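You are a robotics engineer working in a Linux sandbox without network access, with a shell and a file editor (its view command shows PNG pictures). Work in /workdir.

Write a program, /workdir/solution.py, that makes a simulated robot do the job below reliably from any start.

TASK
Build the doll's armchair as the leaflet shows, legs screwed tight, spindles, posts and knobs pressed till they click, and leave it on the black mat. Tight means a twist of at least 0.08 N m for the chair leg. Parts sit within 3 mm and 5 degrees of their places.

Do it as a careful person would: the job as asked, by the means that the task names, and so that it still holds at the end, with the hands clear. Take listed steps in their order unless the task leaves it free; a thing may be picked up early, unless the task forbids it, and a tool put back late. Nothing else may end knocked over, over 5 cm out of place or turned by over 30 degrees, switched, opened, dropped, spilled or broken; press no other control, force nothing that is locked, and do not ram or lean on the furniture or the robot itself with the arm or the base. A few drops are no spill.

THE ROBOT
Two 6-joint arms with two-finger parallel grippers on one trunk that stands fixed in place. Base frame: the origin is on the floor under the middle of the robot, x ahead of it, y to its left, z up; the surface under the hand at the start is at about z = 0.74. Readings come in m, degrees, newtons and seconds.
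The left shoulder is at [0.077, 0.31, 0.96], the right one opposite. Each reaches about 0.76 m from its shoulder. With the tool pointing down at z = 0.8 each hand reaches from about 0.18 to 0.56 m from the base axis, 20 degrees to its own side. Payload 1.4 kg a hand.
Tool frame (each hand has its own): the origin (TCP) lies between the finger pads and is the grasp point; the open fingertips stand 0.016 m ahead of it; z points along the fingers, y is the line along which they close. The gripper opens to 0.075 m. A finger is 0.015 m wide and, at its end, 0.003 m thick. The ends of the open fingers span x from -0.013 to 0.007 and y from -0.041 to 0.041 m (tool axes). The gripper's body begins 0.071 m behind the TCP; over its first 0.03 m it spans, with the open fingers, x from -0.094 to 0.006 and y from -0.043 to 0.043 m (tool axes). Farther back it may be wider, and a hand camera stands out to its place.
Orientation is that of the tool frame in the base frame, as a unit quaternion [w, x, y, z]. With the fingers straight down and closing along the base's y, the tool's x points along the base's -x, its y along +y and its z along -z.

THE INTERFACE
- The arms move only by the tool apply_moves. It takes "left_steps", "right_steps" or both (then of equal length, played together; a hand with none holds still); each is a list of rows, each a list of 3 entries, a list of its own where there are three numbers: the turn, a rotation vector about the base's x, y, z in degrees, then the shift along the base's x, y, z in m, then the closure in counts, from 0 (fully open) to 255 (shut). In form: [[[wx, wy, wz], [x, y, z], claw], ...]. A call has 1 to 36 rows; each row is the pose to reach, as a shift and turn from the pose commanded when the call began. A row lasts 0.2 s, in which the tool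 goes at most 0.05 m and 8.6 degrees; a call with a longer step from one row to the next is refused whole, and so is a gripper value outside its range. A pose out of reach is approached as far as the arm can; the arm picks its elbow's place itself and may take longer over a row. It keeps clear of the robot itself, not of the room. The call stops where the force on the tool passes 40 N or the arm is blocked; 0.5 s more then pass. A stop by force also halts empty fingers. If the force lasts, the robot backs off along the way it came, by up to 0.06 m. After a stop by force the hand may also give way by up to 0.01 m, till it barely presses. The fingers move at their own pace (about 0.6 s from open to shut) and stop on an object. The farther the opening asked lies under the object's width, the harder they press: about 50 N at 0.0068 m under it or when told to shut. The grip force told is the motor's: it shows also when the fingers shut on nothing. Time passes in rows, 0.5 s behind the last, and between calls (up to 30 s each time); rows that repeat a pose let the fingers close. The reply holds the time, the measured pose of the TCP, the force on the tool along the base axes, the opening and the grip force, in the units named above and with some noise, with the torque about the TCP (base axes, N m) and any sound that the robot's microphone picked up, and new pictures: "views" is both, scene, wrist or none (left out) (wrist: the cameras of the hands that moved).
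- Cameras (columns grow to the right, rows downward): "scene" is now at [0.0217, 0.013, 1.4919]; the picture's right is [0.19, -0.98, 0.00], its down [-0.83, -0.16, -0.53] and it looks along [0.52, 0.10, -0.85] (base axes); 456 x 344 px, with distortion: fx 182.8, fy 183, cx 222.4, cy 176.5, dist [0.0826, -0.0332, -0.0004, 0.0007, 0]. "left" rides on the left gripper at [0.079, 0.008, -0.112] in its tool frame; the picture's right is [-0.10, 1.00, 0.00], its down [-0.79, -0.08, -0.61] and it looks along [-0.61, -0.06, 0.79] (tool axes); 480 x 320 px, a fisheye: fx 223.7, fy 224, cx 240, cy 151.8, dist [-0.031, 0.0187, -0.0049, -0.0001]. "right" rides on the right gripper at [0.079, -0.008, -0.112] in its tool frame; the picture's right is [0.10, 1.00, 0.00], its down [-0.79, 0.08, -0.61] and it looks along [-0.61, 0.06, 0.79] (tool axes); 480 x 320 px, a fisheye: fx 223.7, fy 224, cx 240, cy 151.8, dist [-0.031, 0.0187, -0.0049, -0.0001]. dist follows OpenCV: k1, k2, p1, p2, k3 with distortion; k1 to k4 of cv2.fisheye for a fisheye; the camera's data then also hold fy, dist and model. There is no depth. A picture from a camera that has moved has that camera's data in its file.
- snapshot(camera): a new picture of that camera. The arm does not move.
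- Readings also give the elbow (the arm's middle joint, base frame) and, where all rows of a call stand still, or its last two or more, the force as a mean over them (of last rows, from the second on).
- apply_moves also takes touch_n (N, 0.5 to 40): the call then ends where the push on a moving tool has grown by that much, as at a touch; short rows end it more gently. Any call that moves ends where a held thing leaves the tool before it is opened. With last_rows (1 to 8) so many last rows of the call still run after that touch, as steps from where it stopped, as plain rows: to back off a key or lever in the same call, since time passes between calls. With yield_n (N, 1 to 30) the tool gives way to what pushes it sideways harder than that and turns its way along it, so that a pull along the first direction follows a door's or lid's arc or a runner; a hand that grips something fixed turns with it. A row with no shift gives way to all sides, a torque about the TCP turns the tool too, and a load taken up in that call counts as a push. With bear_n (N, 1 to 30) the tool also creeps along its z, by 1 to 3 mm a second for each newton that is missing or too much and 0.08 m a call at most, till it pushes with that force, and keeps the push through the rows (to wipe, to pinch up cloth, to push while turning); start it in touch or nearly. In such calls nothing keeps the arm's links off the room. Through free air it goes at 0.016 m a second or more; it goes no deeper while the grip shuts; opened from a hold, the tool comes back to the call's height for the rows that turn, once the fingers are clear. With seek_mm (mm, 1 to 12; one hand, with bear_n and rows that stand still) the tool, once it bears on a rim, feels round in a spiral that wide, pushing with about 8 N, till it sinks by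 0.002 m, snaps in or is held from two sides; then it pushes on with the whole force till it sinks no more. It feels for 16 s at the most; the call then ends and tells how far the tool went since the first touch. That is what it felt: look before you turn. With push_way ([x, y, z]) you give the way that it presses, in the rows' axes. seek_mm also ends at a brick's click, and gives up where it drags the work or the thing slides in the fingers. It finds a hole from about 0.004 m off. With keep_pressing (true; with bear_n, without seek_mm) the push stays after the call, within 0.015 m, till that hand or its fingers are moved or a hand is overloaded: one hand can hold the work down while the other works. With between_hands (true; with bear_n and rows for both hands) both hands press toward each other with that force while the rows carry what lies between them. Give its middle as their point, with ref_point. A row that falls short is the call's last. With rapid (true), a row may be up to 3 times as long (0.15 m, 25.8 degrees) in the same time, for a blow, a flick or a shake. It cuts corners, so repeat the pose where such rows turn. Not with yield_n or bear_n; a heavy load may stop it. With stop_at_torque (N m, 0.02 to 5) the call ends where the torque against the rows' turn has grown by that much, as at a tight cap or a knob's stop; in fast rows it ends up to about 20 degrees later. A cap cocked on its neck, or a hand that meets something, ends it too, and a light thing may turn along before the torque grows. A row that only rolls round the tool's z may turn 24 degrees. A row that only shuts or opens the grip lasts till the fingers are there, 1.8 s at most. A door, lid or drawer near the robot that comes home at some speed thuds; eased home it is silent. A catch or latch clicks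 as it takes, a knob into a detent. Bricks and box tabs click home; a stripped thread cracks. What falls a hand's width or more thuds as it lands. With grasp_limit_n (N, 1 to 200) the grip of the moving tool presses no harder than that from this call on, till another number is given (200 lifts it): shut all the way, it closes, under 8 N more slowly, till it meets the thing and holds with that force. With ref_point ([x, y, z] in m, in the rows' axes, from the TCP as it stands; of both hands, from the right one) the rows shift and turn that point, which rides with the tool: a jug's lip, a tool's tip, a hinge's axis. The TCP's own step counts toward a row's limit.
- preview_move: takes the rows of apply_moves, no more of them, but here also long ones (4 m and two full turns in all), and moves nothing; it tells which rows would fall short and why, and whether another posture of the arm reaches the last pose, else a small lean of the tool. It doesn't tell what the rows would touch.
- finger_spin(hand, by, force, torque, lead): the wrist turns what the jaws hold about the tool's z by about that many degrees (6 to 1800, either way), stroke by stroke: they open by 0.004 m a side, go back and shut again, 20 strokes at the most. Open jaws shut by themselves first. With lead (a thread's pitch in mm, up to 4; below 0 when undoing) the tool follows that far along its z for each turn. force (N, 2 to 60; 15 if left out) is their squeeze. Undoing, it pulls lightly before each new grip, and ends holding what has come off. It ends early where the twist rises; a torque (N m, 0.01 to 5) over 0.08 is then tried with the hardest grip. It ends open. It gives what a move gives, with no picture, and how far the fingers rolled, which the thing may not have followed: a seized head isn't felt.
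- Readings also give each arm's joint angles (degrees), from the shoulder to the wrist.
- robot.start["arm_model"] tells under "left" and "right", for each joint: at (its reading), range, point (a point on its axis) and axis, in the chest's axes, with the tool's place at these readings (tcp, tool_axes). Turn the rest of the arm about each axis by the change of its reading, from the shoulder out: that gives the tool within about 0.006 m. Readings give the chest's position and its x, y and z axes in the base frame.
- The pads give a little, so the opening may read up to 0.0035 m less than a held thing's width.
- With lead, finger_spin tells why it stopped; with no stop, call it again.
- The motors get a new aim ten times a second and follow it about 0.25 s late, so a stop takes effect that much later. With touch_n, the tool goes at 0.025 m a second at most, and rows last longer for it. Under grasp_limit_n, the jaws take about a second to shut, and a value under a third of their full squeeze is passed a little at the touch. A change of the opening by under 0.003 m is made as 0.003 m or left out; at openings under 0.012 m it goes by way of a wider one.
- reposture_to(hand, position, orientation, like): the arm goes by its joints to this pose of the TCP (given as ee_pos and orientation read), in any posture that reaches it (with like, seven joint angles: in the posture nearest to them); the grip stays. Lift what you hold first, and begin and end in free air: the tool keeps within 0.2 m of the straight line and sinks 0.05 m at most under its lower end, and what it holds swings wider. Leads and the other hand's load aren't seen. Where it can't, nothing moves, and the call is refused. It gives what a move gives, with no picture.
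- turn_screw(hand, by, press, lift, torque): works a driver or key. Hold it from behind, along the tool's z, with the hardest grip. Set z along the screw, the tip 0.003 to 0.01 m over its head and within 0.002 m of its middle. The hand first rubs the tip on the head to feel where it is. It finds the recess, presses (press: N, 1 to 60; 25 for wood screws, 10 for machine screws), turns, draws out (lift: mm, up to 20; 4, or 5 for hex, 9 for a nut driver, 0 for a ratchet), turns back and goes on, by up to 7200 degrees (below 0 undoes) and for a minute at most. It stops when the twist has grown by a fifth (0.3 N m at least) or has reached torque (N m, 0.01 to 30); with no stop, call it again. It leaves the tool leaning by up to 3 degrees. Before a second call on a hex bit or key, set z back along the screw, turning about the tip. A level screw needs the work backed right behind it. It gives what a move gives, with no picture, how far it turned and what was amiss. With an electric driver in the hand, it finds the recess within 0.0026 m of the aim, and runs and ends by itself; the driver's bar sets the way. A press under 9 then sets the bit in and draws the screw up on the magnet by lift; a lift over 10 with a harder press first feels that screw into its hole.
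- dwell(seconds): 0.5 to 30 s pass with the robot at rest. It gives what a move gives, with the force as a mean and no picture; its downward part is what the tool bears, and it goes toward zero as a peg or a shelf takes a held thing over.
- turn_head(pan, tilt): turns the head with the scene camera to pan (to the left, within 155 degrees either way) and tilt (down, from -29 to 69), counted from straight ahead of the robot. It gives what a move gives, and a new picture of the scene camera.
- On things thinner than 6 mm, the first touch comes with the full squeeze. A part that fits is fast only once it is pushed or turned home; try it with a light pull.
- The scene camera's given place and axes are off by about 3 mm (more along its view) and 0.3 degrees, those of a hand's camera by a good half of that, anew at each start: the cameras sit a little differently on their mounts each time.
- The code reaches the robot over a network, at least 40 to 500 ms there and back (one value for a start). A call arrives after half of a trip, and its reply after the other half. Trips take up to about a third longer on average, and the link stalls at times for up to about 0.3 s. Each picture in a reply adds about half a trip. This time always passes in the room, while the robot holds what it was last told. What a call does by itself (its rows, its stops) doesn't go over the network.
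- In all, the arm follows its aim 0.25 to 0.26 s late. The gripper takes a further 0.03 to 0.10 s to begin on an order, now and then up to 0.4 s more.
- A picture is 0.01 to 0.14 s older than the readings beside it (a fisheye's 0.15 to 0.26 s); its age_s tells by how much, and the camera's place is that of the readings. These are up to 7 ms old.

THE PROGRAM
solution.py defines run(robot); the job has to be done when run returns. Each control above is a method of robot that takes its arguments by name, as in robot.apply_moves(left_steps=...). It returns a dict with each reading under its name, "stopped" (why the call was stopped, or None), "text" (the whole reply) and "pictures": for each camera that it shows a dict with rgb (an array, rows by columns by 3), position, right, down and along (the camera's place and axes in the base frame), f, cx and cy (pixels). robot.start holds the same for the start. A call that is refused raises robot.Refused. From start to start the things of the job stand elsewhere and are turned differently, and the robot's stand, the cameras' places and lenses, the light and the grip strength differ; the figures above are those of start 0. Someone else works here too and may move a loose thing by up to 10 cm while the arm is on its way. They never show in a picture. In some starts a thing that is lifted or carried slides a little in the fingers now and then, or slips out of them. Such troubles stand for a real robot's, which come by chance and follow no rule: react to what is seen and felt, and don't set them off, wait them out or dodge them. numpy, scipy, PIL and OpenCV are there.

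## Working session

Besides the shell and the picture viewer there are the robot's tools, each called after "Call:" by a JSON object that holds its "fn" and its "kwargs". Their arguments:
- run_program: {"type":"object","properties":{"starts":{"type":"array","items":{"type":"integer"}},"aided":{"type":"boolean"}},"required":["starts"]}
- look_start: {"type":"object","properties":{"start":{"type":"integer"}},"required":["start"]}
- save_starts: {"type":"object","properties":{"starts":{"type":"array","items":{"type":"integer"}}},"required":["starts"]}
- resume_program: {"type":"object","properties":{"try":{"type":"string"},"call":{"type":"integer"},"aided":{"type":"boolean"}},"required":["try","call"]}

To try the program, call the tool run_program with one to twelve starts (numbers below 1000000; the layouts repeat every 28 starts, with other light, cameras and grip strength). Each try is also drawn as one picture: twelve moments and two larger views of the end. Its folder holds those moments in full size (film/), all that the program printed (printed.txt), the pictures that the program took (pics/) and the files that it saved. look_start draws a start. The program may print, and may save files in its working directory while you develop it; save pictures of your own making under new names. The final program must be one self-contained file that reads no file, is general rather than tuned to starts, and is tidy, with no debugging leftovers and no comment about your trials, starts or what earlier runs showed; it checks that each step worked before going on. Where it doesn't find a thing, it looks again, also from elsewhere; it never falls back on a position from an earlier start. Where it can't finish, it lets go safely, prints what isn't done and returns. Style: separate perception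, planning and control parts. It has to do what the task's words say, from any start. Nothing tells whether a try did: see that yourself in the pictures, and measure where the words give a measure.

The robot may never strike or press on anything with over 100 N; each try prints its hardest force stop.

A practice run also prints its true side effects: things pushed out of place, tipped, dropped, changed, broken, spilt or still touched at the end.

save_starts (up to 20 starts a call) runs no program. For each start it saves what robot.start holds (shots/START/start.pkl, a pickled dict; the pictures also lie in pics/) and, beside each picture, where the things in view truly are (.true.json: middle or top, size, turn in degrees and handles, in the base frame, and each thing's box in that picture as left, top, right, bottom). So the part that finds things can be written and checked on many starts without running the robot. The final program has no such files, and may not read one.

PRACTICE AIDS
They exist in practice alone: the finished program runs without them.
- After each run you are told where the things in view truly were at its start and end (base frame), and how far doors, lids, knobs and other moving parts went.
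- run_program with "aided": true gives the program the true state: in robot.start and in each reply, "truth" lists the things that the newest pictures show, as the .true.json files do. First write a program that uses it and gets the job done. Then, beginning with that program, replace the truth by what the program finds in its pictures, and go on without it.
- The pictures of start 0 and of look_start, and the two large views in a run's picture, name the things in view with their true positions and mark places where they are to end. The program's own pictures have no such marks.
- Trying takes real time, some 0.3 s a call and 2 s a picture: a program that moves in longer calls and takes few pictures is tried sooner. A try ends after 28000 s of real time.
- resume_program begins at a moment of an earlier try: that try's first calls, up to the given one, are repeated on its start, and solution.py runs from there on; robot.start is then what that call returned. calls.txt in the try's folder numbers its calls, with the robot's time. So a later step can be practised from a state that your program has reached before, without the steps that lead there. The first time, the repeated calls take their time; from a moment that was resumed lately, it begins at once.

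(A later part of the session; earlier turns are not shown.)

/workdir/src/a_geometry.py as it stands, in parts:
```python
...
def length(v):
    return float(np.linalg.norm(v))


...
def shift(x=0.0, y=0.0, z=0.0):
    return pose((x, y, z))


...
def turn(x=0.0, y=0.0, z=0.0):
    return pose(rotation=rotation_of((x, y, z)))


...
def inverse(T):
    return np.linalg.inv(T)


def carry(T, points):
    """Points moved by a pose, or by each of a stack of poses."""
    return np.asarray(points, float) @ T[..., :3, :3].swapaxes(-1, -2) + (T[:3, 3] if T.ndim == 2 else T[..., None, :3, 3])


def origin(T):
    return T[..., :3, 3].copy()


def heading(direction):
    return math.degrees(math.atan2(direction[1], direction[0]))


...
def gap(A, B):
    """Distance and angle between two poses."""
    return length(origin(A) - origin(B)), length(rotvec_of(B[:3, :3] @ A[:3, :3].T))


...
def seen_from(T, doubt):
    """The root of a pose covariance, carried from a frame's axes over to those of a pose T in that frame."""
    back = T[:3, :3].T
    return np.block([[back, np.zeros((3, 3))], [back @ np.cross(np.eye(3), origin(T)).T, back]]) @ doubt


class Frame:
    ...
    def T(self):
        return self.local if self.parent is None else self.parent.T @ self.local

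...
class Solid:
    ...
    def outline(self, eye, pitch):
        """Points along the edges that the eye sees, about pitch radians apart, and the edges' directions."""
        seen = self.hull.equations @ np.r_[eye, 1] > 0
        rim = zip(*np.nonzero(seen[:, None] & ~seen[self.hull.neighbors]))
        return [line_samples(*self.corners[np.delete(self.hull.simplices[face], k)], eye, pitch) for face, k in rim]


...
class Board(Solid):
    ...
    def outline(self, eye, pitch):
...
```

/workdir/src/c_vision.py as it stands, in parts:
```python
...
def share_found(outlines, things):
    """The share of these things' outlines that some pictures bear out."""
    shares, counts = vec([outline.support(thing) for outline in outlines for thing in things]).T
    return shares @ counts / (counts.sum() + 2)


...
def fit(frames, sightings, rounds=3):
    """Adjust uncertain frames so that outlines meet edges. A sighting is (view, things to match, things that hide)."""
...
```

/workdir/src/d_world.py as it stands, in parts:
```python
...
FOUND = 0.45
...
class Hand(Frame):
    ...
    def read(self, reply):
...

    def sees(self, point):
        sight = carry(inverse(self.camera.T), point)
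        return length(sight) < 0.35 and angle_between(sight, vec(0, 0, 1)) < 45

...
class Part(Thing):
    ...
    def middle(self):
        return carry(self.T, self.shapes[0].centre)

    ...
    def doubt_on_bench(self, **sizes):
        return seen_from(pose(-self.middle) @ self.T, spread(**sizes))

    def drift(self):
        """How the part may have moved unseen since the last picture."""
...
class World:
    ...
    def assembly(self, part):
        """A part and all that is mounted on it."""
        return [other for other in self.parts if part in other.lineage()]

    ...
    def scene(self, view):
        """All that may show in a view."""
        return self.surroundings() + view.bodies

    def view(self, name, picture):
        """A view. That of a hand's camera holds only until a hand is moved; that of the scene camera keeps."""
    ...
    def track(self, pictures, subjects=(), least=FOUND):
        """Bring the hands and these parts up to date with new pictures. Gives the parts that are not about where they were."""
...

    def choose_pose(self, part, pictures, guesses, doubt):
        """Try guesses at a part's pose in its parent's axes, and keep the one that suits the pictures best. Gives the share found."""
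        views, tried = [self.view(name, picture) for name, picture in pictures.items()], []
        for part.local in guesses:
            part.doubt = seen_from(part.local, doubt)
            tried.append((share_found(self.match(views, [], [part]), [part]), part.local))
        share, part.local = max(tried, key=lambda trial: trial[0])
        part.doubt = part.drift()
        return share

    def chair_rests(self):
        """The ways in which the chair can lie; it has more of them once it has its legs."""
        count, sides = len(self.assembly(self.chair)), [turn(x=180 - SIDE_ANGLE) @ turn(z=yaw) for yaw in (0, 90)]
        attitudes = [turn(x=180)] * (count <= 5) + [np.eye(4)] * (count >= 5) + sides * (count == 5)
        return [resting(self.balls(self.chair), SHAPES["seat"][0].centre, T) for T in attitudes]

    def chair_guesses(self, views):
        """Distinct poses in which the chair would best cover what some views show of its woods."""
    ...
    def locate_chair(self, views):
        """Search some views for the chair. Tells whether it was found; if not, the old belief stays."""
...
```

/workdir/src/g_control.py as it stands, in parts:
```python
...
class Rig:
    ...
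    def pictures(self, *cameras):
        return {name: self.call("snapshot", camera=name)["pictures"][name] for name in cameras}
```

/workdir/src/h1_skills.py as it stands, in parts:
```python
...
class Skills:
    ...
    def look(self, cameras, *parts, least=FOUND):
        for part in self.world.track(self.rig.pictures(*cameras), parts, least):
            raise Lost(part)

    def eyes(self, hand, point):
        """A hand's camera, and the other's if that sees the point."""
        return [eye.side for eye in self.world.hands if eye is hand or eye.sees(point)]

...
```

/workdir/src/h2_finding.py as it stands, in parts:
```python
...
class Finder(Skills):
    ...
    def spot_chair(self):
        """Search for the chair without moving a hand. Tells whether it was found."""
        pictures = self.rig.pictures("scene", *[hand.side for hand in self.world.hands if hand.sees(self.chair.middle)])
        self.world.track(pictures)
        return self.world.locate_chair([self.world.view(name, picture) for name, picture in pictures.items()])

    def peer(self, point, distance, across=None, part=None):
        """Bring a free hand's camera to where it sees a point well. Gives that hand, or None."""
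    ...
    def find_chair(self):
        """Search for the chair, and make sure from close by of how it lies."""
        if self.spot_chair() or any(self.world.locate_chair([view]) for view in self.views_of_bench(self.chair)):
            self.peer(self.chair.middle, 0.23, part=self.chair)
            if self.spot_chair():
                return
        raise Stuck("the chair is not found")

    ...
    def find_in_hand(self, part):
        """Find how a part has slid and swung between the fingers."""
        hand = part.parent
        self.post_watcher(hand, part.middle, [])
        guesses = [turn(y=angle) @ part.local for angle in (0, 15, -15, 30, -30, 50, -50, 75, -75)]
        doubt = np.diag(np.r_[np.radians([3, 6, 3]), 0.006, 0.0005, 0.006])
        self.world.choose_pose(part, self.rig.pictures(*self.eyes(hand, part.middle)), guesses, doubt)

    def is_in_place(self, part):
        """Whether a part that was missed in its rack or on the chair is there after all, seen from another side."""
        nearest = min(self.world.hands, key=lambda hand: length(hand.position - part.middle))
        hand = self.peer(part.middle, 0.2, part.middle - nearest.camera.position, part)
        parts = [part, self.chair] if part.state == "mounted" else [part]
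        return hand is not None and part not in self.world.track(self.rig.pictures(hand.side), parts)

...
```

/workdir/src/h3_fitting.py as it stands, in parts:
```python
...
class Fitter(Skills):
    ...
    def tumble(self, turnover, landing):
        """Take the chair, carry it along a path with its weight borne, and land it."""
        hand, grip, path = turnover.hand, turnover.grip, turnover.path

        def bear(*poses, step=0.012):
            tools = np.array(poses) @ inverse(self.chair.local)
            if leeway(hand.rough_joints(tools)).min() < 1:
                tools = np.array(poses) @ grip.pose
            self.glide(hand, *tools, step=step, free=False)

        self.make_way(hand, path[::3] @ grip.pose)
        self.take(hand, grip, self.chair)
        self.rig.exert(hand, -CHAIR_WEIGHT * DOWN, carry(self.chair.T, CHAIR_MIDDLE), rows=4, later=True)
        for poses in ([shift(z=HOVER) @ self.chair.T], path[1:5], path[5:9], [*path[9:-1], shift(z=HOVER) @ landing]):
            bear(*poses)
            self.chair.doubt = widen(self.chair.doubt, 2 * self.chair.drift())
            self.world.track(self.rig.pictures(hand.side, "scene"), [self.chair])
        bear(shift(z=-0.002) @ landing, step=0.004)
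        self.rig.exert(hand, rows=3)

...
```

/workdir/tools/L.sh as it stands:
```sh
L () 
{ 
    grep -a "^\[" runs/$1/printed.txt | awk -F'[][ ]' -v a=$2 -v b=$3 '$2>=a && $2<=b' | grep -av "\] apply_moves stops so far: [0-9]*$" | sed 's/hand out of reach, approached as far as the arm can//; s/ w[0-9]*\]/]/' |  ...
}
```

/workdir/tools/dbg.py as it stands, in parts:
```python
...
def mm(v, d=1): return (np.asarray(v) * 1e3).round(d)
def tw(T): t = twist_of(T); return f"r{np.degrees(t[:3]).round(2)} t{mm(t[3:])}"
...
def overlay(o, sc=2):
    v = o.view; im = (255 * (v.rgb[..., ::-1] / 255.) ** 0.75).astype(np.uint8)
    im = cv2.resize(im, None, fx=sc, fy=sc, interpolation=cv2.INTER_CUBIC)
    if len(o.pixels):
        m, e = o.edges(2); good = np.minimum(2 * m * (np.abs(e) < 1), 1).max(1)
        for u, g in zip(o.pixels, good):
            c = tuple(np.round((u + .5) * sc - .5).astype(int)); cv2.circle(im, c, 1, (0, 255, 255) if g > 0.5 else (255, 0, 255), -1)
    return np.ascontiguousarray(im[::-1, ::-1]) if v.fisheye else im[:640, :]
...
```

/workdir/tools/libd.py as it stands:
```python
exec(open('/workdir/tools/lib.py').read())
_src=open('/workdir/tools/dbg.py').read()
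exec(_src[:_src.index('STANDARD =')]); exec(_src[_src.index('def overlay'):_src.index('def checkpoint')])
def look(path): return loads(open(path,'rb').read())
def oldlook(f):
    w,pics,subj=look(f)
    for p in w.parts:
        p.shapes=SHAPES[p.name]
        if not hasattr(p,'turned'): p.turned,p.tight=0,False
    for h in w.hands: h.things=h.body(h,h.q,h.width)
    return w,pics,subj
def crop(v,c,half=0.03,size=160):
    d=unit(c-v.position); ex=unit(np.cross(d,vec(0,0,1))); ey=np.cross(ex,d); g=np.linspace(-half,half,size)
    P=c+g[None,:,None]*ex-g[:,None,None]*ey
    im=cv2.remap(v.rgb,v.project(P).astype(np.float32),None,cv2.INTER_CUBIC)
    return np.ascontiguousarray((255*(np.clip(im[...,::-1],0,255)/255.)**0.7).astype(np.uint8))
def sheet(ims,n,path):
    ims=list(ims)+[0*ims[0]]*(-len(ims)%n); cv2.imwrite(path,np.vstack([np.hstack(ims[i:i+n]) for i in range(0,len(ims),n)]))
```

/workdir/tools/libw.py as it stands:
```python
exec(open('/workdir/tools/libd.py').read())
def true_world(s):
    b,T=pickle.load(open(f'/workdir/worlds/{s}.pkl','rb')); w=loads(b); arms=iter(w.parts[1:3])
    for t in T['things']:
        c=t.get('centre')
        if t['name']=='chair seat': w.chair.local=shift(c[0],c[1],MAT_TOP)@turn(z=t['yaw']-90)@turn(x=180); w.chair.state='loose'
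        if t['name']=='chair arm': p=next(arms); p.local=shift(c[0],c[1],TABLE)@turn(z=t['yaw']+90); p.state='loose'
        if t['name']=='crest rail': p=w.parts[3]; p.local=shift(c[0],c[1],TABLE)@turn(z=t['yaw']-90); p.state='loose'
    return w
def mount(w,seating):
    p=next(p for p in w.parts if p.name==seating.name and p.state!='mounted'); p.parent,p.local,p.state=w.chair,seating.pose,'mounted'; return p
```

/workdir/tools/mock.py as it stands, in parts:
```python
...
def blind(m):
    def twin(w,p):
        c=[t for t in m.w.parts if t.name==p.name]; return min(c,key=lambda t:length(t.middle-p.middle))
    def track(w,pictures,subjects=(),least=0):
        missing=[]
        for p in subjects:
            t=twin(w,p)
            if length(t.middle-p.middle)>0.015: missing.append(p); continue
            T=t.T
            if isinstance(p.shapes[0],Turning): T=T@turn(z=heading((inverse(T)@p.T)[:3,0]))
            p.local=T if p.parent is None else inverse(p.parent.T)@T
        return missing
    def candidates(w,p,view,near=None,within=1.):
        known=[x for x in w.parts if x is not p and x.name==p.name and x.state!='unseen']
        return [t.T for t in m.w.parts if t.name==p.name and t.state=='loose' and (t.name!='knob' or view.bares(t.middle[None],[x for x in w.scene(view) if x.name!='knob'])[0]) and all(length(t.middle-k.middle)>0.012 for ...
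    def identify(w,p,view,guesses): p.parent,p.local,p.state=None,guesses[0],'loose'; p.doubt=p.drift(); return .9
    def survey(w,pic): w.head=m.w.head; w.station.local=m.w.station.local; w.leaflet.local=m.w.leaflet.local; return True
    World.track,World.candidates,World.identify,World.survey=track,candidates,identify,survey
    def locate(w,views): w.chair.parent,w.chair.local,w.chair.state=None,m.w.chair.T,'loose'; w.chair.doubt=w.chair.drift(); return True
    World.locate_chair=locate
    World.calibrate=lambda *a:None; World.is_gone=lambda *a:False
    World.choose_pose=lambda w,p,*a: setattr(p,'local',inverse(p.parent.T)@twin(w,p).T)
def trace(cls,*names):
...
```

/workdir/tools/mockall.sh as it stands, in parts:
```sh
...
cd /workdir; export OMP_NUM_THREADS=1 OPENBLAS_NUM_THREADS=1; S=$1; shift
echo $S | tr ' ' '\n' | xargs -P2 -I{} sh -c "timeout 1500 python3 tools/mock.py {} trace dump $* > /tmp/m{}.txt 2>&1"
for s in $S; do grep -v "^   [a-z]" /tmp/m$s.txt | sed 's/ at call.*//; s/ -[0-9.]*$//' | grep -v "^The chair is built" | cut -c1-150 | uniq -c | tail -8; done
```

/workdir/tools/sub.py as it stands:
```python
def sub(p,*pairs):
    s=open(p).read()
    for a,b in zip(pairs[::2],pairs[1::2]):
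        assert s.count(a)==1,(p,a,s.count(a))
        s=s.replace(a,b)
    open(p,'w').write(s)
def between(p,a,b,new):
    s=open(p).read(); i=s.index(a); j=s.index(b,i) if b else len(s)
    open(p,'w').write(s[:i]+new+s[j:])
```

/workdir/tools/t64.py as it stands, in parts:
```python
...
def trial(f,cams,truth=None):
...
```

```bash
cd /workdir && cat > /tmp/e1.py <<'EOF'
exec(open('/workdir/tools/sub.py').read())
between('src/d_world.py','    def locate_chair(self, views):','def upright_turning','''    def locate_chair(self, views):
        """Search some views for the chair, best liking it turned as before. Tells whether it was found; if not, the old belief stays."""
        chair, parts, before = self.chair, self.assembly(self.chair), self.chair.local
        tried, guesses = [(0.0, chair.state, before)], [before] * (chair.state != "unseen") + self.chair_guesses(views)
        chair.state = "loose"
        for chair.local in guesses:
            chair.doubt = chair.doubt_on_bench(tilt=1.5 * (abs(chair.T[2, 2]) < 0.9) + 0.2, yaw=5, xy=0.007, z=0.0015)
            outlines = fit([chair], [(view, parts, self.scene(view)) for view in views], 4)
            share = share_found(outlines, parts) - 0.04 * gap(before, chair.local)[1] / 180
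            tried.append(((share - FOUND) * sum(len(outline.points) for outline in outlines), "loose", chair.local))
        merit, chair.state, chair.local = max(tried, key=lambda trial: trial[0])
        chair.doubt = 2 * chair.drift()
        return merit > 0


''')
EOF
python3 /tmp/e1.py; tail -22 src/d_world.py | head -5; tail -5 src/d_world.py; . tools/L.sh; L 017_start42 385 452 190 | cut -c1-190 | head -70
```

```text
        for _, T in sorted(found, key=lambda guess: -guess[0]):
            if all(gap(T, other)[0] > 0.02 or gap(T, other)[1] > 15 for other in guesses) and len(guesses) < 12:
                guesses += [T, T @ turn(z=180)]
        return guesses

        return merit > 0


def upright_turning(part, T):
    return isinstance(part.shapes[0], Turning) and abs(T[2, 2]) > 0.9
[385 1030s] left [ 0.4387 -0.0031  0.9078] q [-58.  31. 117. -26.  49.  78.] lag [ 0.2  1.3 -0.8  3.3  0.9 -0.9] F [-3.2  0.7 -2.1] M [-0.41  0.02  0.04] w 17.1 miss [  0.3 -10.2  12. ] [-3.
[387 1030s] look 0.44/656 0.81/376 | l  r[-0.36  0.14  0.38] t[-1.4 -0.  -0.3] | seat 0.18 r[-7.01 -1.21  3.56] t[-11.    2.5  -3.7]
[387 1030s] look 0.45/641 0.81/377 | l  r[-0.33  0.15  0.37] t[-1.2  0.1 -0.5] | seat 0.18 r[-9.52  3.42  7.54] t[-15.7  -1.4  -0.1]
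[387 1030s] look 0.95/202 0.91/325 | l  r[-0.34  0.12  0.37] t[-1.3 -0.  -0.2]
[388 1035s] left [ 0.439  -0.0025  0.9064] q [-59.  32. 117. -27.  51.  78.] lag [ 0.9  3.1  0.5  3.   0.1 -1.3] F [-3.9 -0.4  5.3] M [-0.2   0.39  0.01] w 17.1 miss [ 0.6 -9.6 22.7] [-3.1 -
[391 1043s] left [0.3973 0.0192 0.9279] q [-62.  22. 126. -24.  53.  74.] lag [-0.5 -0.6  0.2  0.6  1.  -0.5] F [ 1.6 -2.5 -1.3] M [-0.01  0.03 -0.05] w 37.2 miss [ 0.3 -1.5 -1.8] [-0.1  0.4
[393 1043s] look 0.37/1015 0.80/470 | l  r[0.04 0.39 0.22] t[ 2.3 -0.8  0.7] | seat 0.13 r[-5.5   5.97  2.19] t[-3.2  1.6  7.3]
[393 1043s] look 0.40/999 0.85/446 | l  r[0.05 0.38 0.3 ] t[ 2.4 -0.3  0.6] | seat 0.18 r[-4.89 12.21  2.24] t[-2.7  2.7 -2.5]
[393 1043s] look 0.88/322 0.88/407 | l  r[0.06 0.37 0.25] t[ 2.4 -0.6  0.7]
[393 1043s] ## TROUBLE the seat is not where it should be look < lay_down < turn_upright < persist
[397 1053s] left [0.3476 0.0221 0.9457] q [-70.  15. 129. -12.  58.  66.] lag [-0.4 -0.5  0.   1.3  0.6 -0.8] F [ 1.4 -2.8 -1.1] M [-0.04 -0.01 -0.06] w 37.2 miss [-0.4 -1.6 -0.1] [-0.3 -0. 
[399 1058s] look 0.83/226 | l  r[ 0.09 -0.19 -0.03] t[-1.   0.9 -1.1]
[399 1058s] identify 0.15 seat loose [0.466 0.073 0.826] x-135 z[-0.7   0.71  0.1 ]
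[399 1058s] ##  inspect [0.439 0.083 0.826] False seat
[403 1074s] look 0.85/829 | l  r[-0.03 -0.19 -0.09] t[-1.3  1.  -0.4]
[403 1074s] identify 0.07 seat loose [0.475 0.032 0.826] x86 z[-0.99  0.07  0.1 ]
[403 1074s] ##  inspect [0.433 0.038 0.826] False seat
[405 1082s] look 0.89/730 | l  r[ 0.12  0.07 -0.06] t[-0.3 -0.2  0.1]
[407 1090s] look 0.98/147 | r  r[-0.07 -0.23  0.07] t[-0.6  0.6 -0. ]
[407 1090s] ##  inspect [ 0.714 -0.059  0.749] False seat
[409 1094s] look 0.81/492 | r  r[-0.07  0.67 -0.25] t[-0.7 -1.4 -0. ]
[409 1094s] ##  inspect [ 0.723 -0.134  0.749] False seat
[412 1102s] look 0.92/322 | l  r[-0.03 -0.02  0.11] t[ 0.2 -0.2 -0.2]
[412 1102s] ##  inspect [0.638 0.023 0.749] False seat
[414 1107s] look 0.98/202 | l  r[-0.17 -0.01 -0.16] t[ 0.4  1.  -0.1]
[416 1112s] look 0.85/592 | l  r[-0.1  -0.08 -0.04] t[-0.5  1.3 -0.6]
[416 1112s] identify 0.50 seat loose [0.443 0.095 0.826] x116 z[0.89 0.44 0.1 ]
[416 1112s] ##  inspect [0.432 0.082 0.818] False seat
[418 1119s] look 0.82/230 | l  r[-0.11 -0.07 -0.05] t[ 0.1 -0.7 -1. ]
[418 1119s] identify 0.19 seat loose [0.426 0.094 0.826] x-176 z[-0.07  0.99  0.1 ]
[418 1119s] ##  inspect [0.426 0.111 0.826] False seat
[420 1127s] look 0.92/319 | l  r[-0.13 -0.21  0.04] t[-0.1  0.6  1.4]
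[420 1127s] ##  inspect [0.414 0.154 0.819] False seat
[422 1133s] look 0.83/565 | l  r[-0.1  -0.04  0.09] t[0.6 0.3 0. ]
[424 1138s] look 0.96/211 | r  r[-0.04 -0.03  0.03] t[-0.9  0.4 -2.1]
[424 1138s] ##  inspect [ 0.721 -0.031  0.749] False seat
[426 1144s] look 0.86/380 | l  r[-0.02 -0.23  0.08] t[-0.4  0.2 -1.5]
[426 1144s] ##  inspect [0.698 0.004 0.749] False seat
[428 1147s] look 0.88/317 | l  r[-0.08  0.18  0.36] t[ 0.8 -0.5  1. ]
[428 1147s] ##  inspect [0.644 0.083 0.749] False seat
[430 1158s] apply_moves stopped in row 5 (right hand): the force on the tool passed its limit at 40 N (the readings are from after the stop); the commanded pose is now the measured one
[430 1158s] ## TROUBLE the right hand was stopped: stopped in row 5 (right hand): the force on the tool passed its limit at 40 N (the readings are from after the stop); the commanded pose is
[431 1159s] apply_moves heard: thud
[433 1165s] right [ 0.4796 -0.0169  0.9901] q [ 41.  15. 131. -55. -23.   8.] lag [ 0.6 -4.6  8.6 11.7 -0.1  1.2] F [ 2.1  0.8 -1.5] M [ 0.06 -0.05  0.04] w 25.2 miss [41.8 33.4 67.6] [  9.3
[433 1165s] ## stand_up left tipped 24 to r[-22.75   9.42 -44.33] t[467.9 125.2 878.5]
[438 1180s] look 0.58/983 | l  r[-0.    0.13 -0.07] t[ 1.4  0.4 -0. ] | seat 0.14 r[-0.93 -5.1  -0.26] t[ 4.5  1.7 11.9]
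[438 1180s] look 0.59/949 | l  r[-0.    0.12 -0.07] t[ 1.4  0.5 -0. ] | seat 0.15 r[-1.81 -4.71  4.14] t[ 7.1  2.1 11.1]
[438 1180s] look 0.87/570 | l  r[ 0.    0.11 -0.06] t[1.5 0.5 0. ]
[438 1180s] ## TROUBLE the seat is not where it should be look < take < tumble < stand_up < turn_upright < persist
[441 1184s] identify 0.78 seat loose [0.536 0.017 0.751] x-156 z[-0.  0. -1.]
[443 1193s] look 0.90/457 | l  r[-0.18  0.21  0.01] t[1.6 0.7 0.3]
[443 1193s] identify 0.10 seat loose [ 0.524 -0.001  0.826] x78 z[-0.97  0.21  0.1 ]
[443 1193s] ##  inspect [0.536 0.017 0.751] False seat
[447 1214s] look 0.93/416 | l  r[ 0.2  -0.21  0.01] t[-1.1 -0.  -0. ]
[447 1214s] identify 0.16 seat loose [0.536 0.018 0.826] x84 z[-0.99  0.11  0.1 ]
[447 1214s] ##  inspect [0.54  0.025 0.751] False seat
[449 1222s] look 0.93/780 | l  r[ 0.03 -0.09  0.08] t[0.2 0.3 0.2]
[449 1222s] identify 0.24 seat loose [0.493 0.002 0.826] x97 z[-0.99 -0.13  0.1 ]
[449 1222s] ##  inspect [0.468 0.013 0.852] False seat
[451 1227s] look 0.92/380 | l  r[-0.07 -0.02  0.03] t[-0.1 -0.  -1. ]
[451 1227s] identify 0.16 seat loose [0.54  0.043 0.826] x110 z[-0.93 -0.35  0.1 ]
[451 1227s] ##  inspect [0.494 0.049 0.826] False seat
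```

```bash
cd /workdir && export OMP_NUM_THREADS=1 && . tools/L.sh; L 017_start42 366 387 210 | cut -c1-210; cat > tools/t67.py <<'EOF'
exec(open('/workdir/tools/libw.py').read())
ims=[]
for n in (393,399,416,438,443,449):
    w,pics,subj=look(f'runs/017_start42/look/{n:04d}.pkl'); w.chair.state='loose'
    w.track(pics); views=[w.view(c,p) for c,p in pics.items()]
    ok=w.locate_chair(views); parts=w.assembly(w.chair)
    o=fit([w.chair],[(v,parts,w.scene(v)) for v in views],4)
    print(n,list(pics),ok,w.chair.middle.round(3),w.chair.T[:3,2].round(2),round(heading(w.chair.T[:3,0])),'%.2f'%share_found(o,parts))
    ims.append(cv2.resize(overlay(o[0]),(640,427)))
sheet(ims,3,'/tmp/s.png')
EOF
python3 tools/t67.py
```

```text
[367 970s] ## lay_down left tipped 0.0 to r[-80.98  26.83 -29.68] t[441.6 103.  827.4]
[370 994s] look 0.86/1068 | l  r[-0.18  0.1  -0.24] t[ 0.7  0.9 -0.2] | seat 0.84 r[0.03 0.07 0.52] t[-0.3 -0.   0. ]
[371 998s] left [0.4842 0.1591 0.8276] q [ -4.  28. 122. -14. -51.  43.] lag [-0.6  0.9 -1.1  0.4  0.4 -0.3] F [-3.   1.6 -0.6] M [-0.03 -0.02 -0.04] w 39.3 miss [-1.1  0.5 -1.1] [-0.2 -0.   0.1]
[372 998s] look 0.80/1008 | l  r[ 0.    0.17 -0.05] t[0.4 0.3 0.1] | seat 0.76 r[0.04 0.03 0.  ] t[-0.1 -0.2 -0.1]
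[373 1002s] left [0.4917 0.1357 0.8133] q [ -8.  33. 120. -18. -49.  39.] lag [-0.5  1.  -1.  -0.5  0.7 -0.8] F [-5.1  0.3  1.9] M [-0.02  0.07 -0.07] w 39.3 miss [-3.3 -0.  -1.1] [-0.1  0.4 -0.4]
[374 1003s]   settle True [-0.2  0.2  0.1]
[375 1005s] ##  took left  seat held [0.412 0.116 0.751] x-37 z[ 0. -0. -1.] lean 60 w 21.6
[376 1008s] left [0.4968 0.1352 0.8224] q [ -8.  31. 120. -18. -49.  38.] lag [-0.4 -1.  -0.8  1.5  0.3 -0.1] F [-0.9  0.1 -6.6] M [ 0.06 -0.35  0.  ] w 21.6 miss [ 1.3 -0.5 -2.1] [-0.2 -0.2  0.1]
[378 1008s] look 0.78/898 0.88/631 | l  r[ 0.2   0.18 -0.04] t[ 1.2 -0.7  0.7] | seat 0.75 r[0.14 0.3  0.01] t[ 0.6 -0.1  0.5]
[379 1015s] left [0.4778 0.0924 0.8927] q [-24.  14. 123.  -9. -21.  46.] lag [-0.4 -0.1  0.3  1.   3.1  2.2] F [ 2.4 -1.7 -2.3] M [-0.23  0.17  0.  ] w 17.1 miss [-2.8 -8.4  5.1] [-2.9  0.8 -0.9]
[381 1015s] look 0.45/820 0.84/595 | l  r[ 0.1  -0.36 -0.04] t[-0.5 -2.9 -0.6] | seat 0.23 r[-3.01 -0.29  3.24] t[-5.1  1.5 -4.1]
[381 1015s] look 0.55/783 0.81/598 | l  r[ 0.08 -0.33 -0.07] t[-1.1 -3.3 -0.1] | seat 0.29 r[1.25 0.98 2.98] t[-1.1  0.4 15.5]
[381 1015s] look 0.86/331 0.91/478 | l  r[ 0.2  -0.27  0.13] t[-1.5 -2.2 -0.5]
[382 1023s] left [0.4526 0.0365 0.9238] q [-47.  15. 121. -10.  22.  60.] lag [-0.2  1.9 -0.6  0.2  2.5  1.1] F [-2.4  2.3  0.8] M [-0.21  0.45 -0.02] w 17.1 miss [-2.2 -8.4  5.4] [-2.3  0.3 -1.4]
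[384 1023s] look 0.38/765 0.85/501 | l  r[-0.33 -0.62  0.15] t[-3.3 -0.3 -1.1] | seat 0.10 r[ 0.33  0.1  -1.13] t[ 0.6  0.5 -0.3]
[384 1023s] look 0.44/863 0.87/500 | l  r[-0.3  -0.67  0.17] t[-3.3 -0.2 -1. ] | seat 0.19 r[ 1.25  3.7  11.2 ] t[-2.1 -6.6  8.1]
[384 1023s] look 0.86/284 0.91/458 | l  r[-0.32 -0.63  0.16] t[-3.4 -0.3 -1. ]
[385 1030s] left [ 0.4387 -0.0031  0.9078] q [-58.  31. 117. -26.  49.  78.] lag [ 0.2  1.3 -0.8  3.3  0.9 -0.9] F [-3.2  0.7 -2.1] M [-0.41  0.02  0.04] w 17.1 miss [  0.3 -10.2  12. ] [-3.1 -1.3 -1.5]
[387 1030s] look 0.44/656 0.81/376 | l  r[-0.36  0.14  0.38] t[-1.4 -0.  -0.3] | seat 0.18 r[-7.01 -1.21  3.56] t[-11.    2.5  -3.7]
[387 1030s] look 0.45/641 0.81/377 | l  r[-0.33  0.15  0.37] t[-1.2  0.1 -0.5] | seat 0.18 r[-9.52  3.42  7.54] t[-15.7  -1.4  -0.1]
[387 1030s] look 0.95/202 0.91/325 | l  r[-0.34  0.12  0.37] t[-1.3 -0.  -0.2]
393 ['left', 'scene'] True [0.448 0.095 0.824] [0.91 0.41 0.07] -66 0.91
399 ['left'] False [0.44  0.091 0.826] [0.65 0.75 0.11] -41 0.25
416 ['left'] False [0.438 0.08  0.827] [0.59 0.8  0.1 ] -37 0.17
438 ['left'] True [0.535 0.017 0.751] [ 0. -0. -1.] -156 0.87
443 ['left'] True [0.534 0.017 0.752] [ 0. -0. -1.] -156 0.82
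449 ['left'] True [0.535 0.017 0.752] [ 0. -0. -1.] -156 0.86
```

View /tmp/s.png

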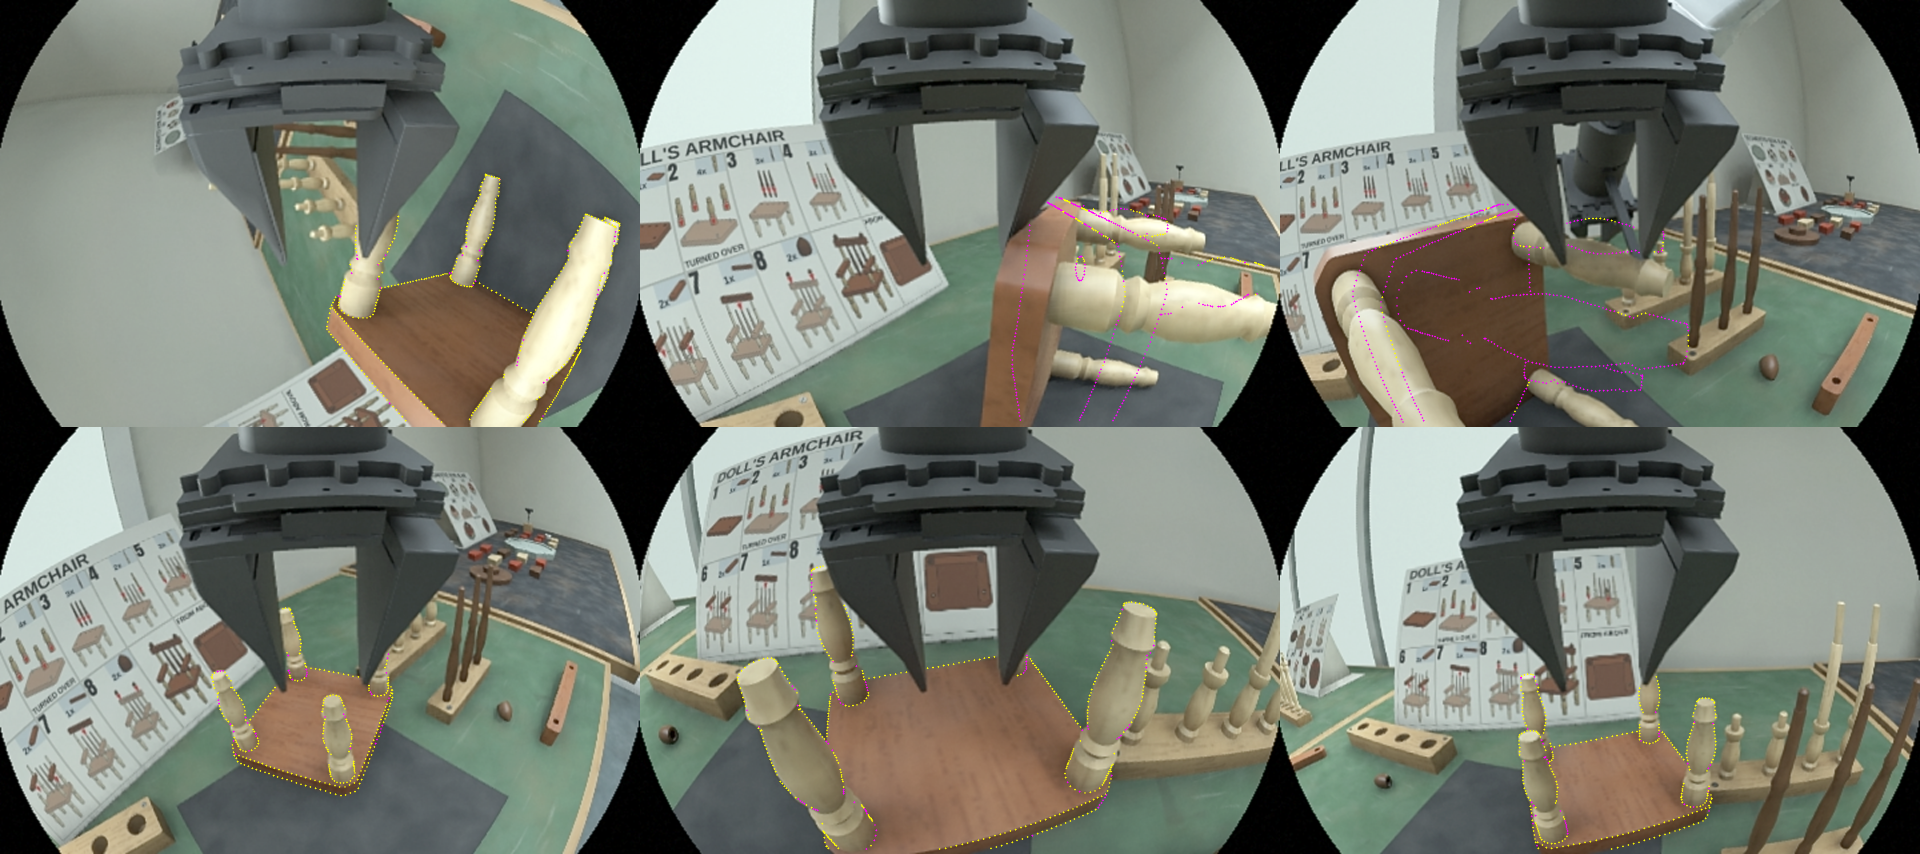

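```bash
cd /workdir && export OMP_NUM_THREADS=1 && cat > /tmp/e1.py <<'EOF'
exec(open('/workdir/tools/sub.py').read())
between('src/d_world.py','    def choose_pose(self','    def chair_rests','''    def find_between_pads(self, part, pictures, swings, slides):
        """Find how a held part has swung and slid, from guesses at both. Tells whether it was found; if not, the old belief stays."""
        views, parts, before = [self.view(name, picture) for name, picture in pictures.items()], self.assembly(part), part.local
        tried = [(FOUND / 2 if part is not self.chair else FOUND, before)]
        for angle, x, z in itertools.product(swings, slides, slides):
            part.local = shift(x, 0, z) @ turn(y=angle) @ before
            part.doubt = seen_from(part.local, np.diag(np.r_[np.radians([3, 6, 3]), 0.006, 0.0005, 0.006]))
            tried.append((share_found(fit([part], [(view, parts, self.scene(view)) for view in views], 4), parts), part.local))
        part.local = max(tried, key=lambda trial: trial[0])[1]
        part.doubt = 2 * part.drift()
        return part.local is not before

''')
sub('src/d_world.py','''    def sees(self, point):
        sight = carry(inverse(self.camera.T), point)
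        return length(sight) < 0.35 and''','''    def sees(self, point, within=0.35):
        sight = carry(inverse(self.camera.T), point)
        return length(sight) < within and''')
sub('src/h2_finding.py','hand.sees(self.chair.middle)]','hand.sees(self.chair.middle, 0.45)]','self.peer(self.chair.middle, 0.23, part=self.chair)','self.peer(self.chair.middle, 0.26, part=self.chair)')
EOF
python3 /tmp/e1.py; sed -n '/^def fit(/,/^class Evidence/p' src/c_vision.py; cat > tools/t68.py <<'EOF'
exec(open('/workdir/tools/libw.py').read())
ims=[]
for n in (378,381,384,387):
    w,pics,subj=look(f'runs/017_start42/look/{n:04d}.pkl')
    miss=w.track(pics,[w.chair]); b=w.chair.local; t=time.time()
    ok=w.find_between_pads(w.chair,pics,(0,15,-15),(0,0.012,-0.012,0.024,-0.024)); parts=w.assembly(w.chair); t=time.time()-t
    views=[w.view(c,p) for c,p in pics.items()]; o=fit([w.chair],[(v,parts,w.scene(v)) for v in views],4)
    print(n,bool(miss),ok,tw(w.chair.local@inverse(b)),'%.2f'%share_found(o,parts),'t%.0f'%t,'tcp in chair',mm(origin(inverse(w.chair.local))),mm(origin(inverse(b))))
    ims.append(cv2.resize(overlay(o[0]),(640,427)))
sheet(ims,2,'/tmp/s.png')
EOF
python3 tools/t68.py; grep -n '"leg":' -A2 src/b1_models.py | head -5
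```

```text
def fit(frames, sightings, rounds=3):
    """Adjust uncertain frames so that outlines meet edges. A sighting is (view, things to match, things that hide)."""
    priors = [frame.local for frame in frames]
    roots = [frame.doubt for frame in frames]
    state = np.zeros(6 * len(frames))
    for attempt in range(rounds):
        outlines = [Outline(*sighting) for sighting in sightings]
        J = np.vstack([np.hstack([block @ root for block, root in zip(outline.jacobian(frames), roots)])
                       for outline in outlines])
        if not len(J):
            return outlines
        wide = float(np.clip(3 * np.percentile(np.linalg.norm(J, axis=1), 80), 4, 30))
        reach = int(wide if attempt == 0 else 4 if attempt == rounds - 1 else max(4, wide / 3))
        merit, exact = map(np.vstack, zip(*[outline.edges(reach) for outline in outlines]))
        step, information = best_offsets(J, -state, merit, exact, reach, 1500 if attempt == 0 and reach > 4 else 0)
        state += step
        for i, frame in enumerate(frames):
            frame.local = priors[i] @ pose_of(roots[i] @ state[6 * i:6 * i + 6])
    covariance = np.linalg.inv(information + np.eye(len(state)))
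    for i, frame in enumerate(frames):
        frame.doubt = roots[i] @ np.linalg.cholesky(covariance[6 * i:6 * i + 6, 6 * i:6 * i + 6])
    return [Outline(*sighting) for sighting in sightings]


class Evidence:
378 False True r[ 0.01  0.   -0.  ] t[ 0. -0.  0.] 0.75 t14 tcp in chair [ 54.6 -66.2 -72.4] [ 54.6 -66.2 -72.4]
381 True True r[ 6.89 -3.45 -2.76] t[28.8 -2.8 22.4] 0.79 t13 tcp in chair [  51.6  -66.7 -108.9] [ 54.6 -66.2 -72.4]
384 True True r[ 12.97 -19.16   2.15] t[25.5 -2.6 29.7] 0.82 t13 tcp in chair [  53.7  -64.8 -111.6] [ 54.6 -66.2 -72.4]
387 True True r[ 13.07 -28.57   4.86] t[22.  -2.  33.6] 0.86 t13 tcp in chair [  55.1  -64.3 -112.6] [ 54.6 -66.2 -72.4]
38:    "leg": [Turning([(0, 12), (18, 11.6), (20, 11.6), (24, 6.6), (28, 9.8), (30, 10.4), (33, 6.6), (42, 9.6), (52, 11.7),
39-                     (60, 11.9), (72, 9.8), (83, 7.4), (86, 9.2), (100, 6.6)], "maple")],
40-    "spindle": [Turning([(0, 4), (12, 4.9), (22, 5.9), (28, 4.5), (45, 6.1), (60, 6.6), (72, 6.1), (90, 4.3), (97, 5.4),
--
91:RESTS = {"leg": [lying("leg", 5, 60), on_table("leg", np.eye(4))],
```

View /tmp/s.png

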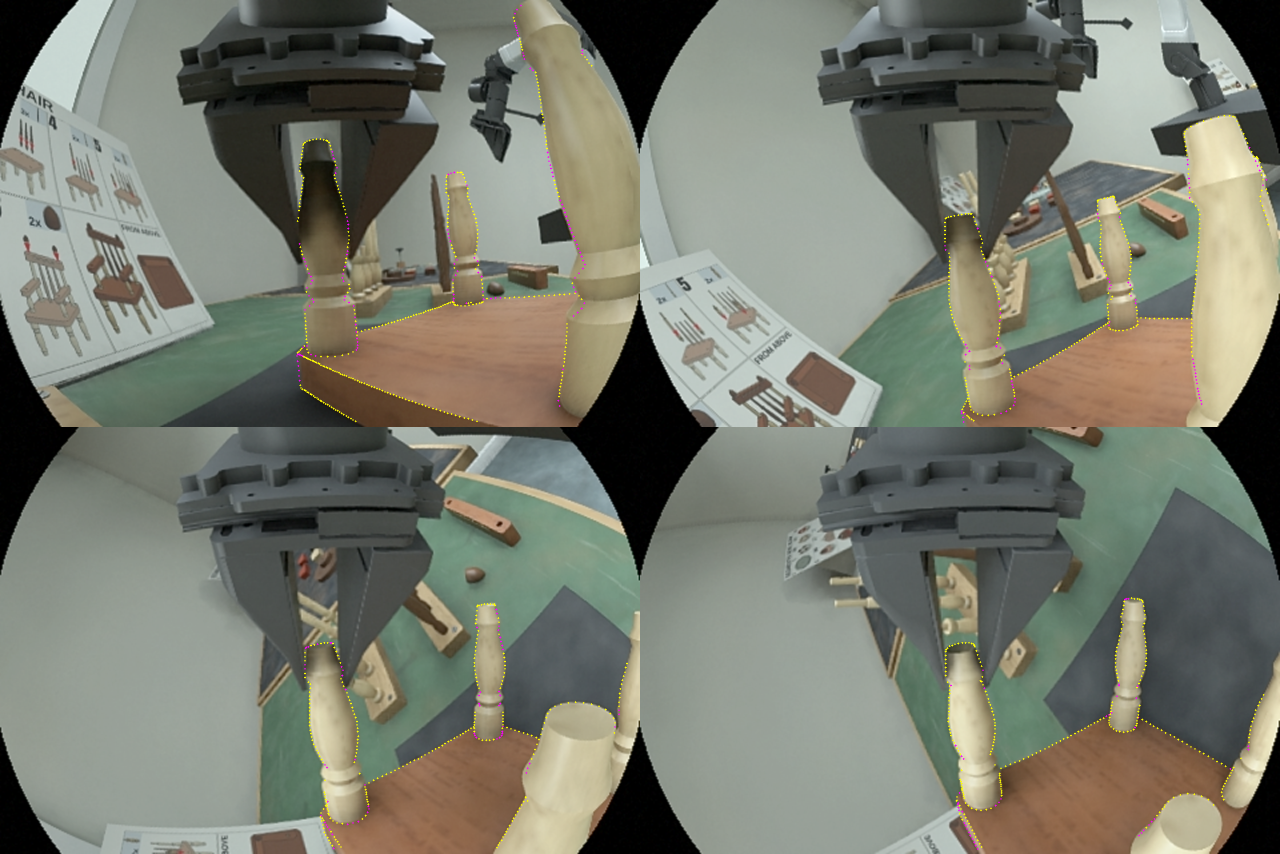

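```bash
cd /workdir && export OMP_NUM_THREADS=1 && cat > /tmp/e1.py <<'EOF'
exec(open('/workdir/tools/sub.py').read())
sub('src/d_world.py','tried = [(FOUND / 2 if part is not self.chair else FOUND, before)]','tried = [(FOUND, before)]',
'''from guesses at both. Tells whether it was found; if not, the old belief stays."""''','''from guesses at both. If it is not found, the old belief stays."""''',
'''        part.doubt = 2 * part.drift()
        return part.local is not before
''','''        part.doubt = 2 * part.drift()
''')
between('src/h2_finding.py','''        guesses = [turn(y=angle) @ part.local''','''    def is_in_place''','''        pictures = self.rig.pictures(*self.eyes(hand, part.middle))
        self.world.find_between_pads(part, pictures, (0, 15, -15, 30, -30, 50, -50, 75, -75), (0, 0.01, -0.01))

''')
sub('src/h3_fitting.py','''            self.world.track(self.rig.pictures(hand.side, "scene"), [self.chair])
''','''            pictures = self.rig.pictures(hand.side, "scene")
            if self.world.track(pictures, [self.chair]):
                self.world.find_between_pads(self.chair, pictures, (0, 15, -15), (0, 0.012, -0.012, 0.024, -0.024))
''')
sub('tools/mock.py','World.choose_pose=','World.find_between_pads=')
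EOF
python3 /tmp/e1.py; grep -n "choose_pose" -r src tools exp*.py | cut -c1-160; cat tools/t60.py | cut -c1-260; cat tools/t62.py | cut -c1-260; cat exp.py | cut -c1-240
```

```text
exec(open('/workdir/tools/libd.py').read())
import glob,sys,pickle
L={s:Linkage(s) for s in ('left','right')}
R=[]
for f in sorted(glob.glob('runs/017*/log.pkl')+glob.glob('runs/014*/log.pkl')+glob.glob('runs/015*/log.pkl')):
    if '014_start7/' in f: continue
    log=pickle.load(open(f,'rb'))
    for i,(n,control,kw,r,sv) in enumerate(log):
        if control!='apply_moves': continue
        side=[k for k in kw if k.endswith('steps')][0][:-6]; rows=kw[side+'_steps']
        aim,q,load,sure=sv[side]
        if np.abs(load).max()<1.5: continue
        pa=log[i-1][4][side]
        if np.abs(pa[2]).max()<0.5 or gap(L[side].tool(pa[1]),L[side].tool(q))[0]>0.02: continue
        blocked='blocked' in (r['stopped'] or '')
        if r['stopped'] and not blocked: continue
        if np.abs(load).max()<np.abs(pa[2]).max(): continue
        qq=q if not blocked else pa[1]
        d,a=gap(L[side].tool(aim),L[side].tool(qq)); d0,a0=gap(L[side].tool(pa[0]),L[side].tool(pa[1]))
        R.append((blocked,d*1000,a,d0*1000,a0,length(rows[-1][1])*1000,length(rows[-1][0]),len(rows),np.abs(aim-qq).max(),length(log[i-1][3][side+'_wrist_force']),f.split('/')[1][:3]+f.split('/')[1][9:],n,(r['stopped'] or '')[8:17]))
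fmt=lambda r:'%d lag %.0fmm %.1fdeg before %.0fmm %.1f call %.0fmm %.1f rows %d maxjoint %.1f Fbefore %.0f %s %d %s'%r
for r in sorted([r for r in R if r[0]],key=lambda r:r[1]): print(fmt(r))
print()
ok=[r for r in R if not r[0]]
for r in sorted(ok,key=lambda r:-r[1])[:14]+sorted(ok,key=lambda r:-r[5])[:8]: print(fmt(r))
pickle.dump(R,open('/tmp/R.pkl','wb'))
exec(open('/workdir/tools/libd.py').read())
import glob,sys,pickle,re
def parts(h,w,q,width):
    sp=Space(w,h,width,bare=True); fr=h.linkage.links(q[None])
    st=[carry_probes(fr[-1],g) for g in sp.groups]+[carry_probes(fr[j]@p,s[0].probes[:-16:6]) for j,p,s in LINKS[1:]]
    ped=[clearance(s,[w.pedestal],0.2)[0] for s in st]
    own=[clearance(carry_probes(inverse(fr[1])@fr[-1],g),[Thing("link",LINKS[0][2],np.eye(4))],0.2)[0] for g in sp.groups]
    oth=[clearance(s,w.other(h).things,0.2)[0] for s in st]
    return 'ped',mm(ped,0),'own',mm(own,0),'other',mm(oth,0)
for d in sorted(glob.glob('runs/017_start*')):
    txt=open(d+'/printed.txt',errors='ignore').read()
    ms=re.findall(r"\[(\d+) \d+s w\d+\] apply_moves (\w+) hand out of reach[^\n]*?\(row (\d+): ([^\n]*)",txt)
    if not ms: continue
    log={l[0]:l for l in pickle.load(open(d+'/log.pkl','rb'))}; keys=sorted(log)
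    for n,side,row,why in ms:
        n=int(n); prev=log[keys[keys.index(n)-1]]
        f=max(f for f in glob.glob(d+'/look/*.pkl') if int(f[-8:-4])<n); w,_,_=look(f)
        h=w.hands[side=='right']
        for x in w.hands: x.read(log[n][3])
        base=h.linkage.tool(prev[4][side][0] if not prev[3]['stopped'] and prev[4][side][3] else prev[4][side][1])
        r,t,c=log[n][2][side+'_steps'][int(row)-1]
        q=h.linkage.joints(pose(origin(base)+t,rotation_of(r)@base[:3,:3]))
        print(d[9:],n,side,why[:60],'\n   aim',q.round(0),origin(h.linkage.tool(q)).round(3),*parts(h,w,q,h.width),'\n   at ',h.q.round(0),*parts(h,w,h.q,h.width))
def note(*a): say('##', *a)
def wrap_method(cls, name, before=None, after=None):
    f = getattr(cls, name)
    def g(self, *a, **k):
        if before: before(self, *a, **k)
        r = f(self, *a, **k)
        if after: after(self, r, *a, **k)
        return r
    setattr(cls, name, g)
def where(p): return f"{p.name} {p.state} {p.middle.round(3)} x{heading(p.T[:3,0]):.0f} z{p.T[:3,2].round(2)}"
def rel(s, part, home):
    R = inverse(s.chair.T @ home) @ part.T
    return f"{part.name} pins {mm(carry(R, part.pins)).tolist()} tilt {rotvec_of(R[:3,:3]).round(1)} F {part.parent.force.round(1) if part.state=='held' else ''} click {s.rig.clicked}"
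CUR = {}
def after_glide(s, r, hand, *poses, **k):
    status(s, hand, poses[-1])
    if CUR and hand.held is CUR['part']: say('  rel', rel(CUR['s'], CUR['part'], CUR['home']))
def after_exert(s, r, hand, force=None, *a, later=False, **k):
    if CUR and hand.held is CUR['part'] and not later: note('  push', None if force is None else -force[2], rel(CUR['s'], CUR['part'], CUR['home']), r or '')
wrap_method(Rig, 'glide', after=after_glide)
wrap_method(Rig, 'exert', after=after_exert)
wrap_method(Rig, 'settle', after=lambda s, r, hand, T, *a, **k: say('  settle', r, rel(CUR['s'], CUR['part'], CUR['home']) if CUR and hand.held is CUR['part'] else mm(origin(hand.T) - origin(T))))
wrap_method(Fitter, 'insert', before=lambda s, part, x: CUR.update(s=s, part=part, home=s.home_of(part, x)), after=lambda *a: CUR.clear())
wrap_method(Fitter, 'engage', after=lambda s, r, part, home, mouth: note(' engaged', mm(mouth), rel(s, part, home)))
wrap_method(Fitter, 'scrub', before=lambda s, part, home, mouth: note('  landed', mm(mouth), rel(s, part, home)), after=lambda s, r, part, home, mouth: note('  scrubbed', rel(s, part, home)))
wrap_method(Fitter, 'screw', after=lambda s, r, leg, x: note(' screwed', leg.turned, where(s.chair)))
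wrap_method(Skills, 'take', after=lambda s, r, hand, grip, part, *a: note(' took', hand.side, '' if grip.square else 'askew', where(part), 'lean %.0f' % angle_between(hand.T[:3, 2], DOWN), 'w', mm(hand.width)))
wrap_method(Skills, 'put_down', after=lambda s, r, part, place: note(' put down', where(part)))
wrap_method(Finder, 'inspect', after=lambda s, r, part, guess: note(' inspect', carry(guess, part.shapes[0].centre).round(3), r, where(part) if r else part.name))
wrap_method(Job, 'recover', before=lambda s, t: (note('TROUBLE', t, ' < '.join(f.name for f in traceback.extract_tb(t.__traceback__)[::-1] if f.name != 'g')), CUR.clear()))
wrap_method(Job, 'mount', after=lambda s, r, x: checkpoint(s, '## mounted ' + x.name))
for _n in ('lay_down', 'stand_up'):
    wrap_method(Fitter, _n, before=lambda s, t, _n=_n: note(_n, t.hand.side, 'tipped', t.tipped, 'to', tw(t.path[-1])), after=lambda s, r, t: (note(' chair', tw(s.chair.T)), checkpoint(JOB[0], 'turned')))
def after_identify(w, r, part, view, guesses):
    say('identify', '%.2f' % r, where(part)); os.makedirs('look', exist_ok=True)
    cv2.imwrite(f"look/{DBG['n']:04d}_{part.name}.jpg", overlay(Outline(view, w.assembly(part), w.scene(view))))
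wrap_method(World, 'identify', after=after_identify)
JOB = []
def run(robot):
    DBG['robot'] = robot
    job = None
    try:
        if robot.start['time_s'] > 0:
            DBG['n'], old = loads(base64.b64decode(STATE))
            job = revive(old); JOB.append(job)
        else:
            job = Job(Rig(robot, World(robot.start))); JOB.append(job)
            job.get_ready(); checkpoint(job, '## ready')
        body(job)
    except Exception:
        note('FAILED', traceback.format_exc())
    try:
        job.clear_away(); note('undone', job.left_undone())
    except Exception:
        note('FAILED', traceback.format_exc())
    pickle.dump(DBG['log'], open('log.pkl', 'wb')); note('END cpu %.0f' % time.process_time())
def revive(old): return Job(old.rig)
class TooLong(Exception): pass
_c2 = Rig.call
def call2(self, control, **kw):
    if DBG['t'] > LIMIT[0]: LIMIT[0] = 1e9; raise TooLong()
    return _c2(self, control, **kw)
Rig.call = call2; LIMIT = [3300]
def body(job):
    try: job.assemble()
    except Stuck as t: note('GIVING UP', t); CUR.clear()
```

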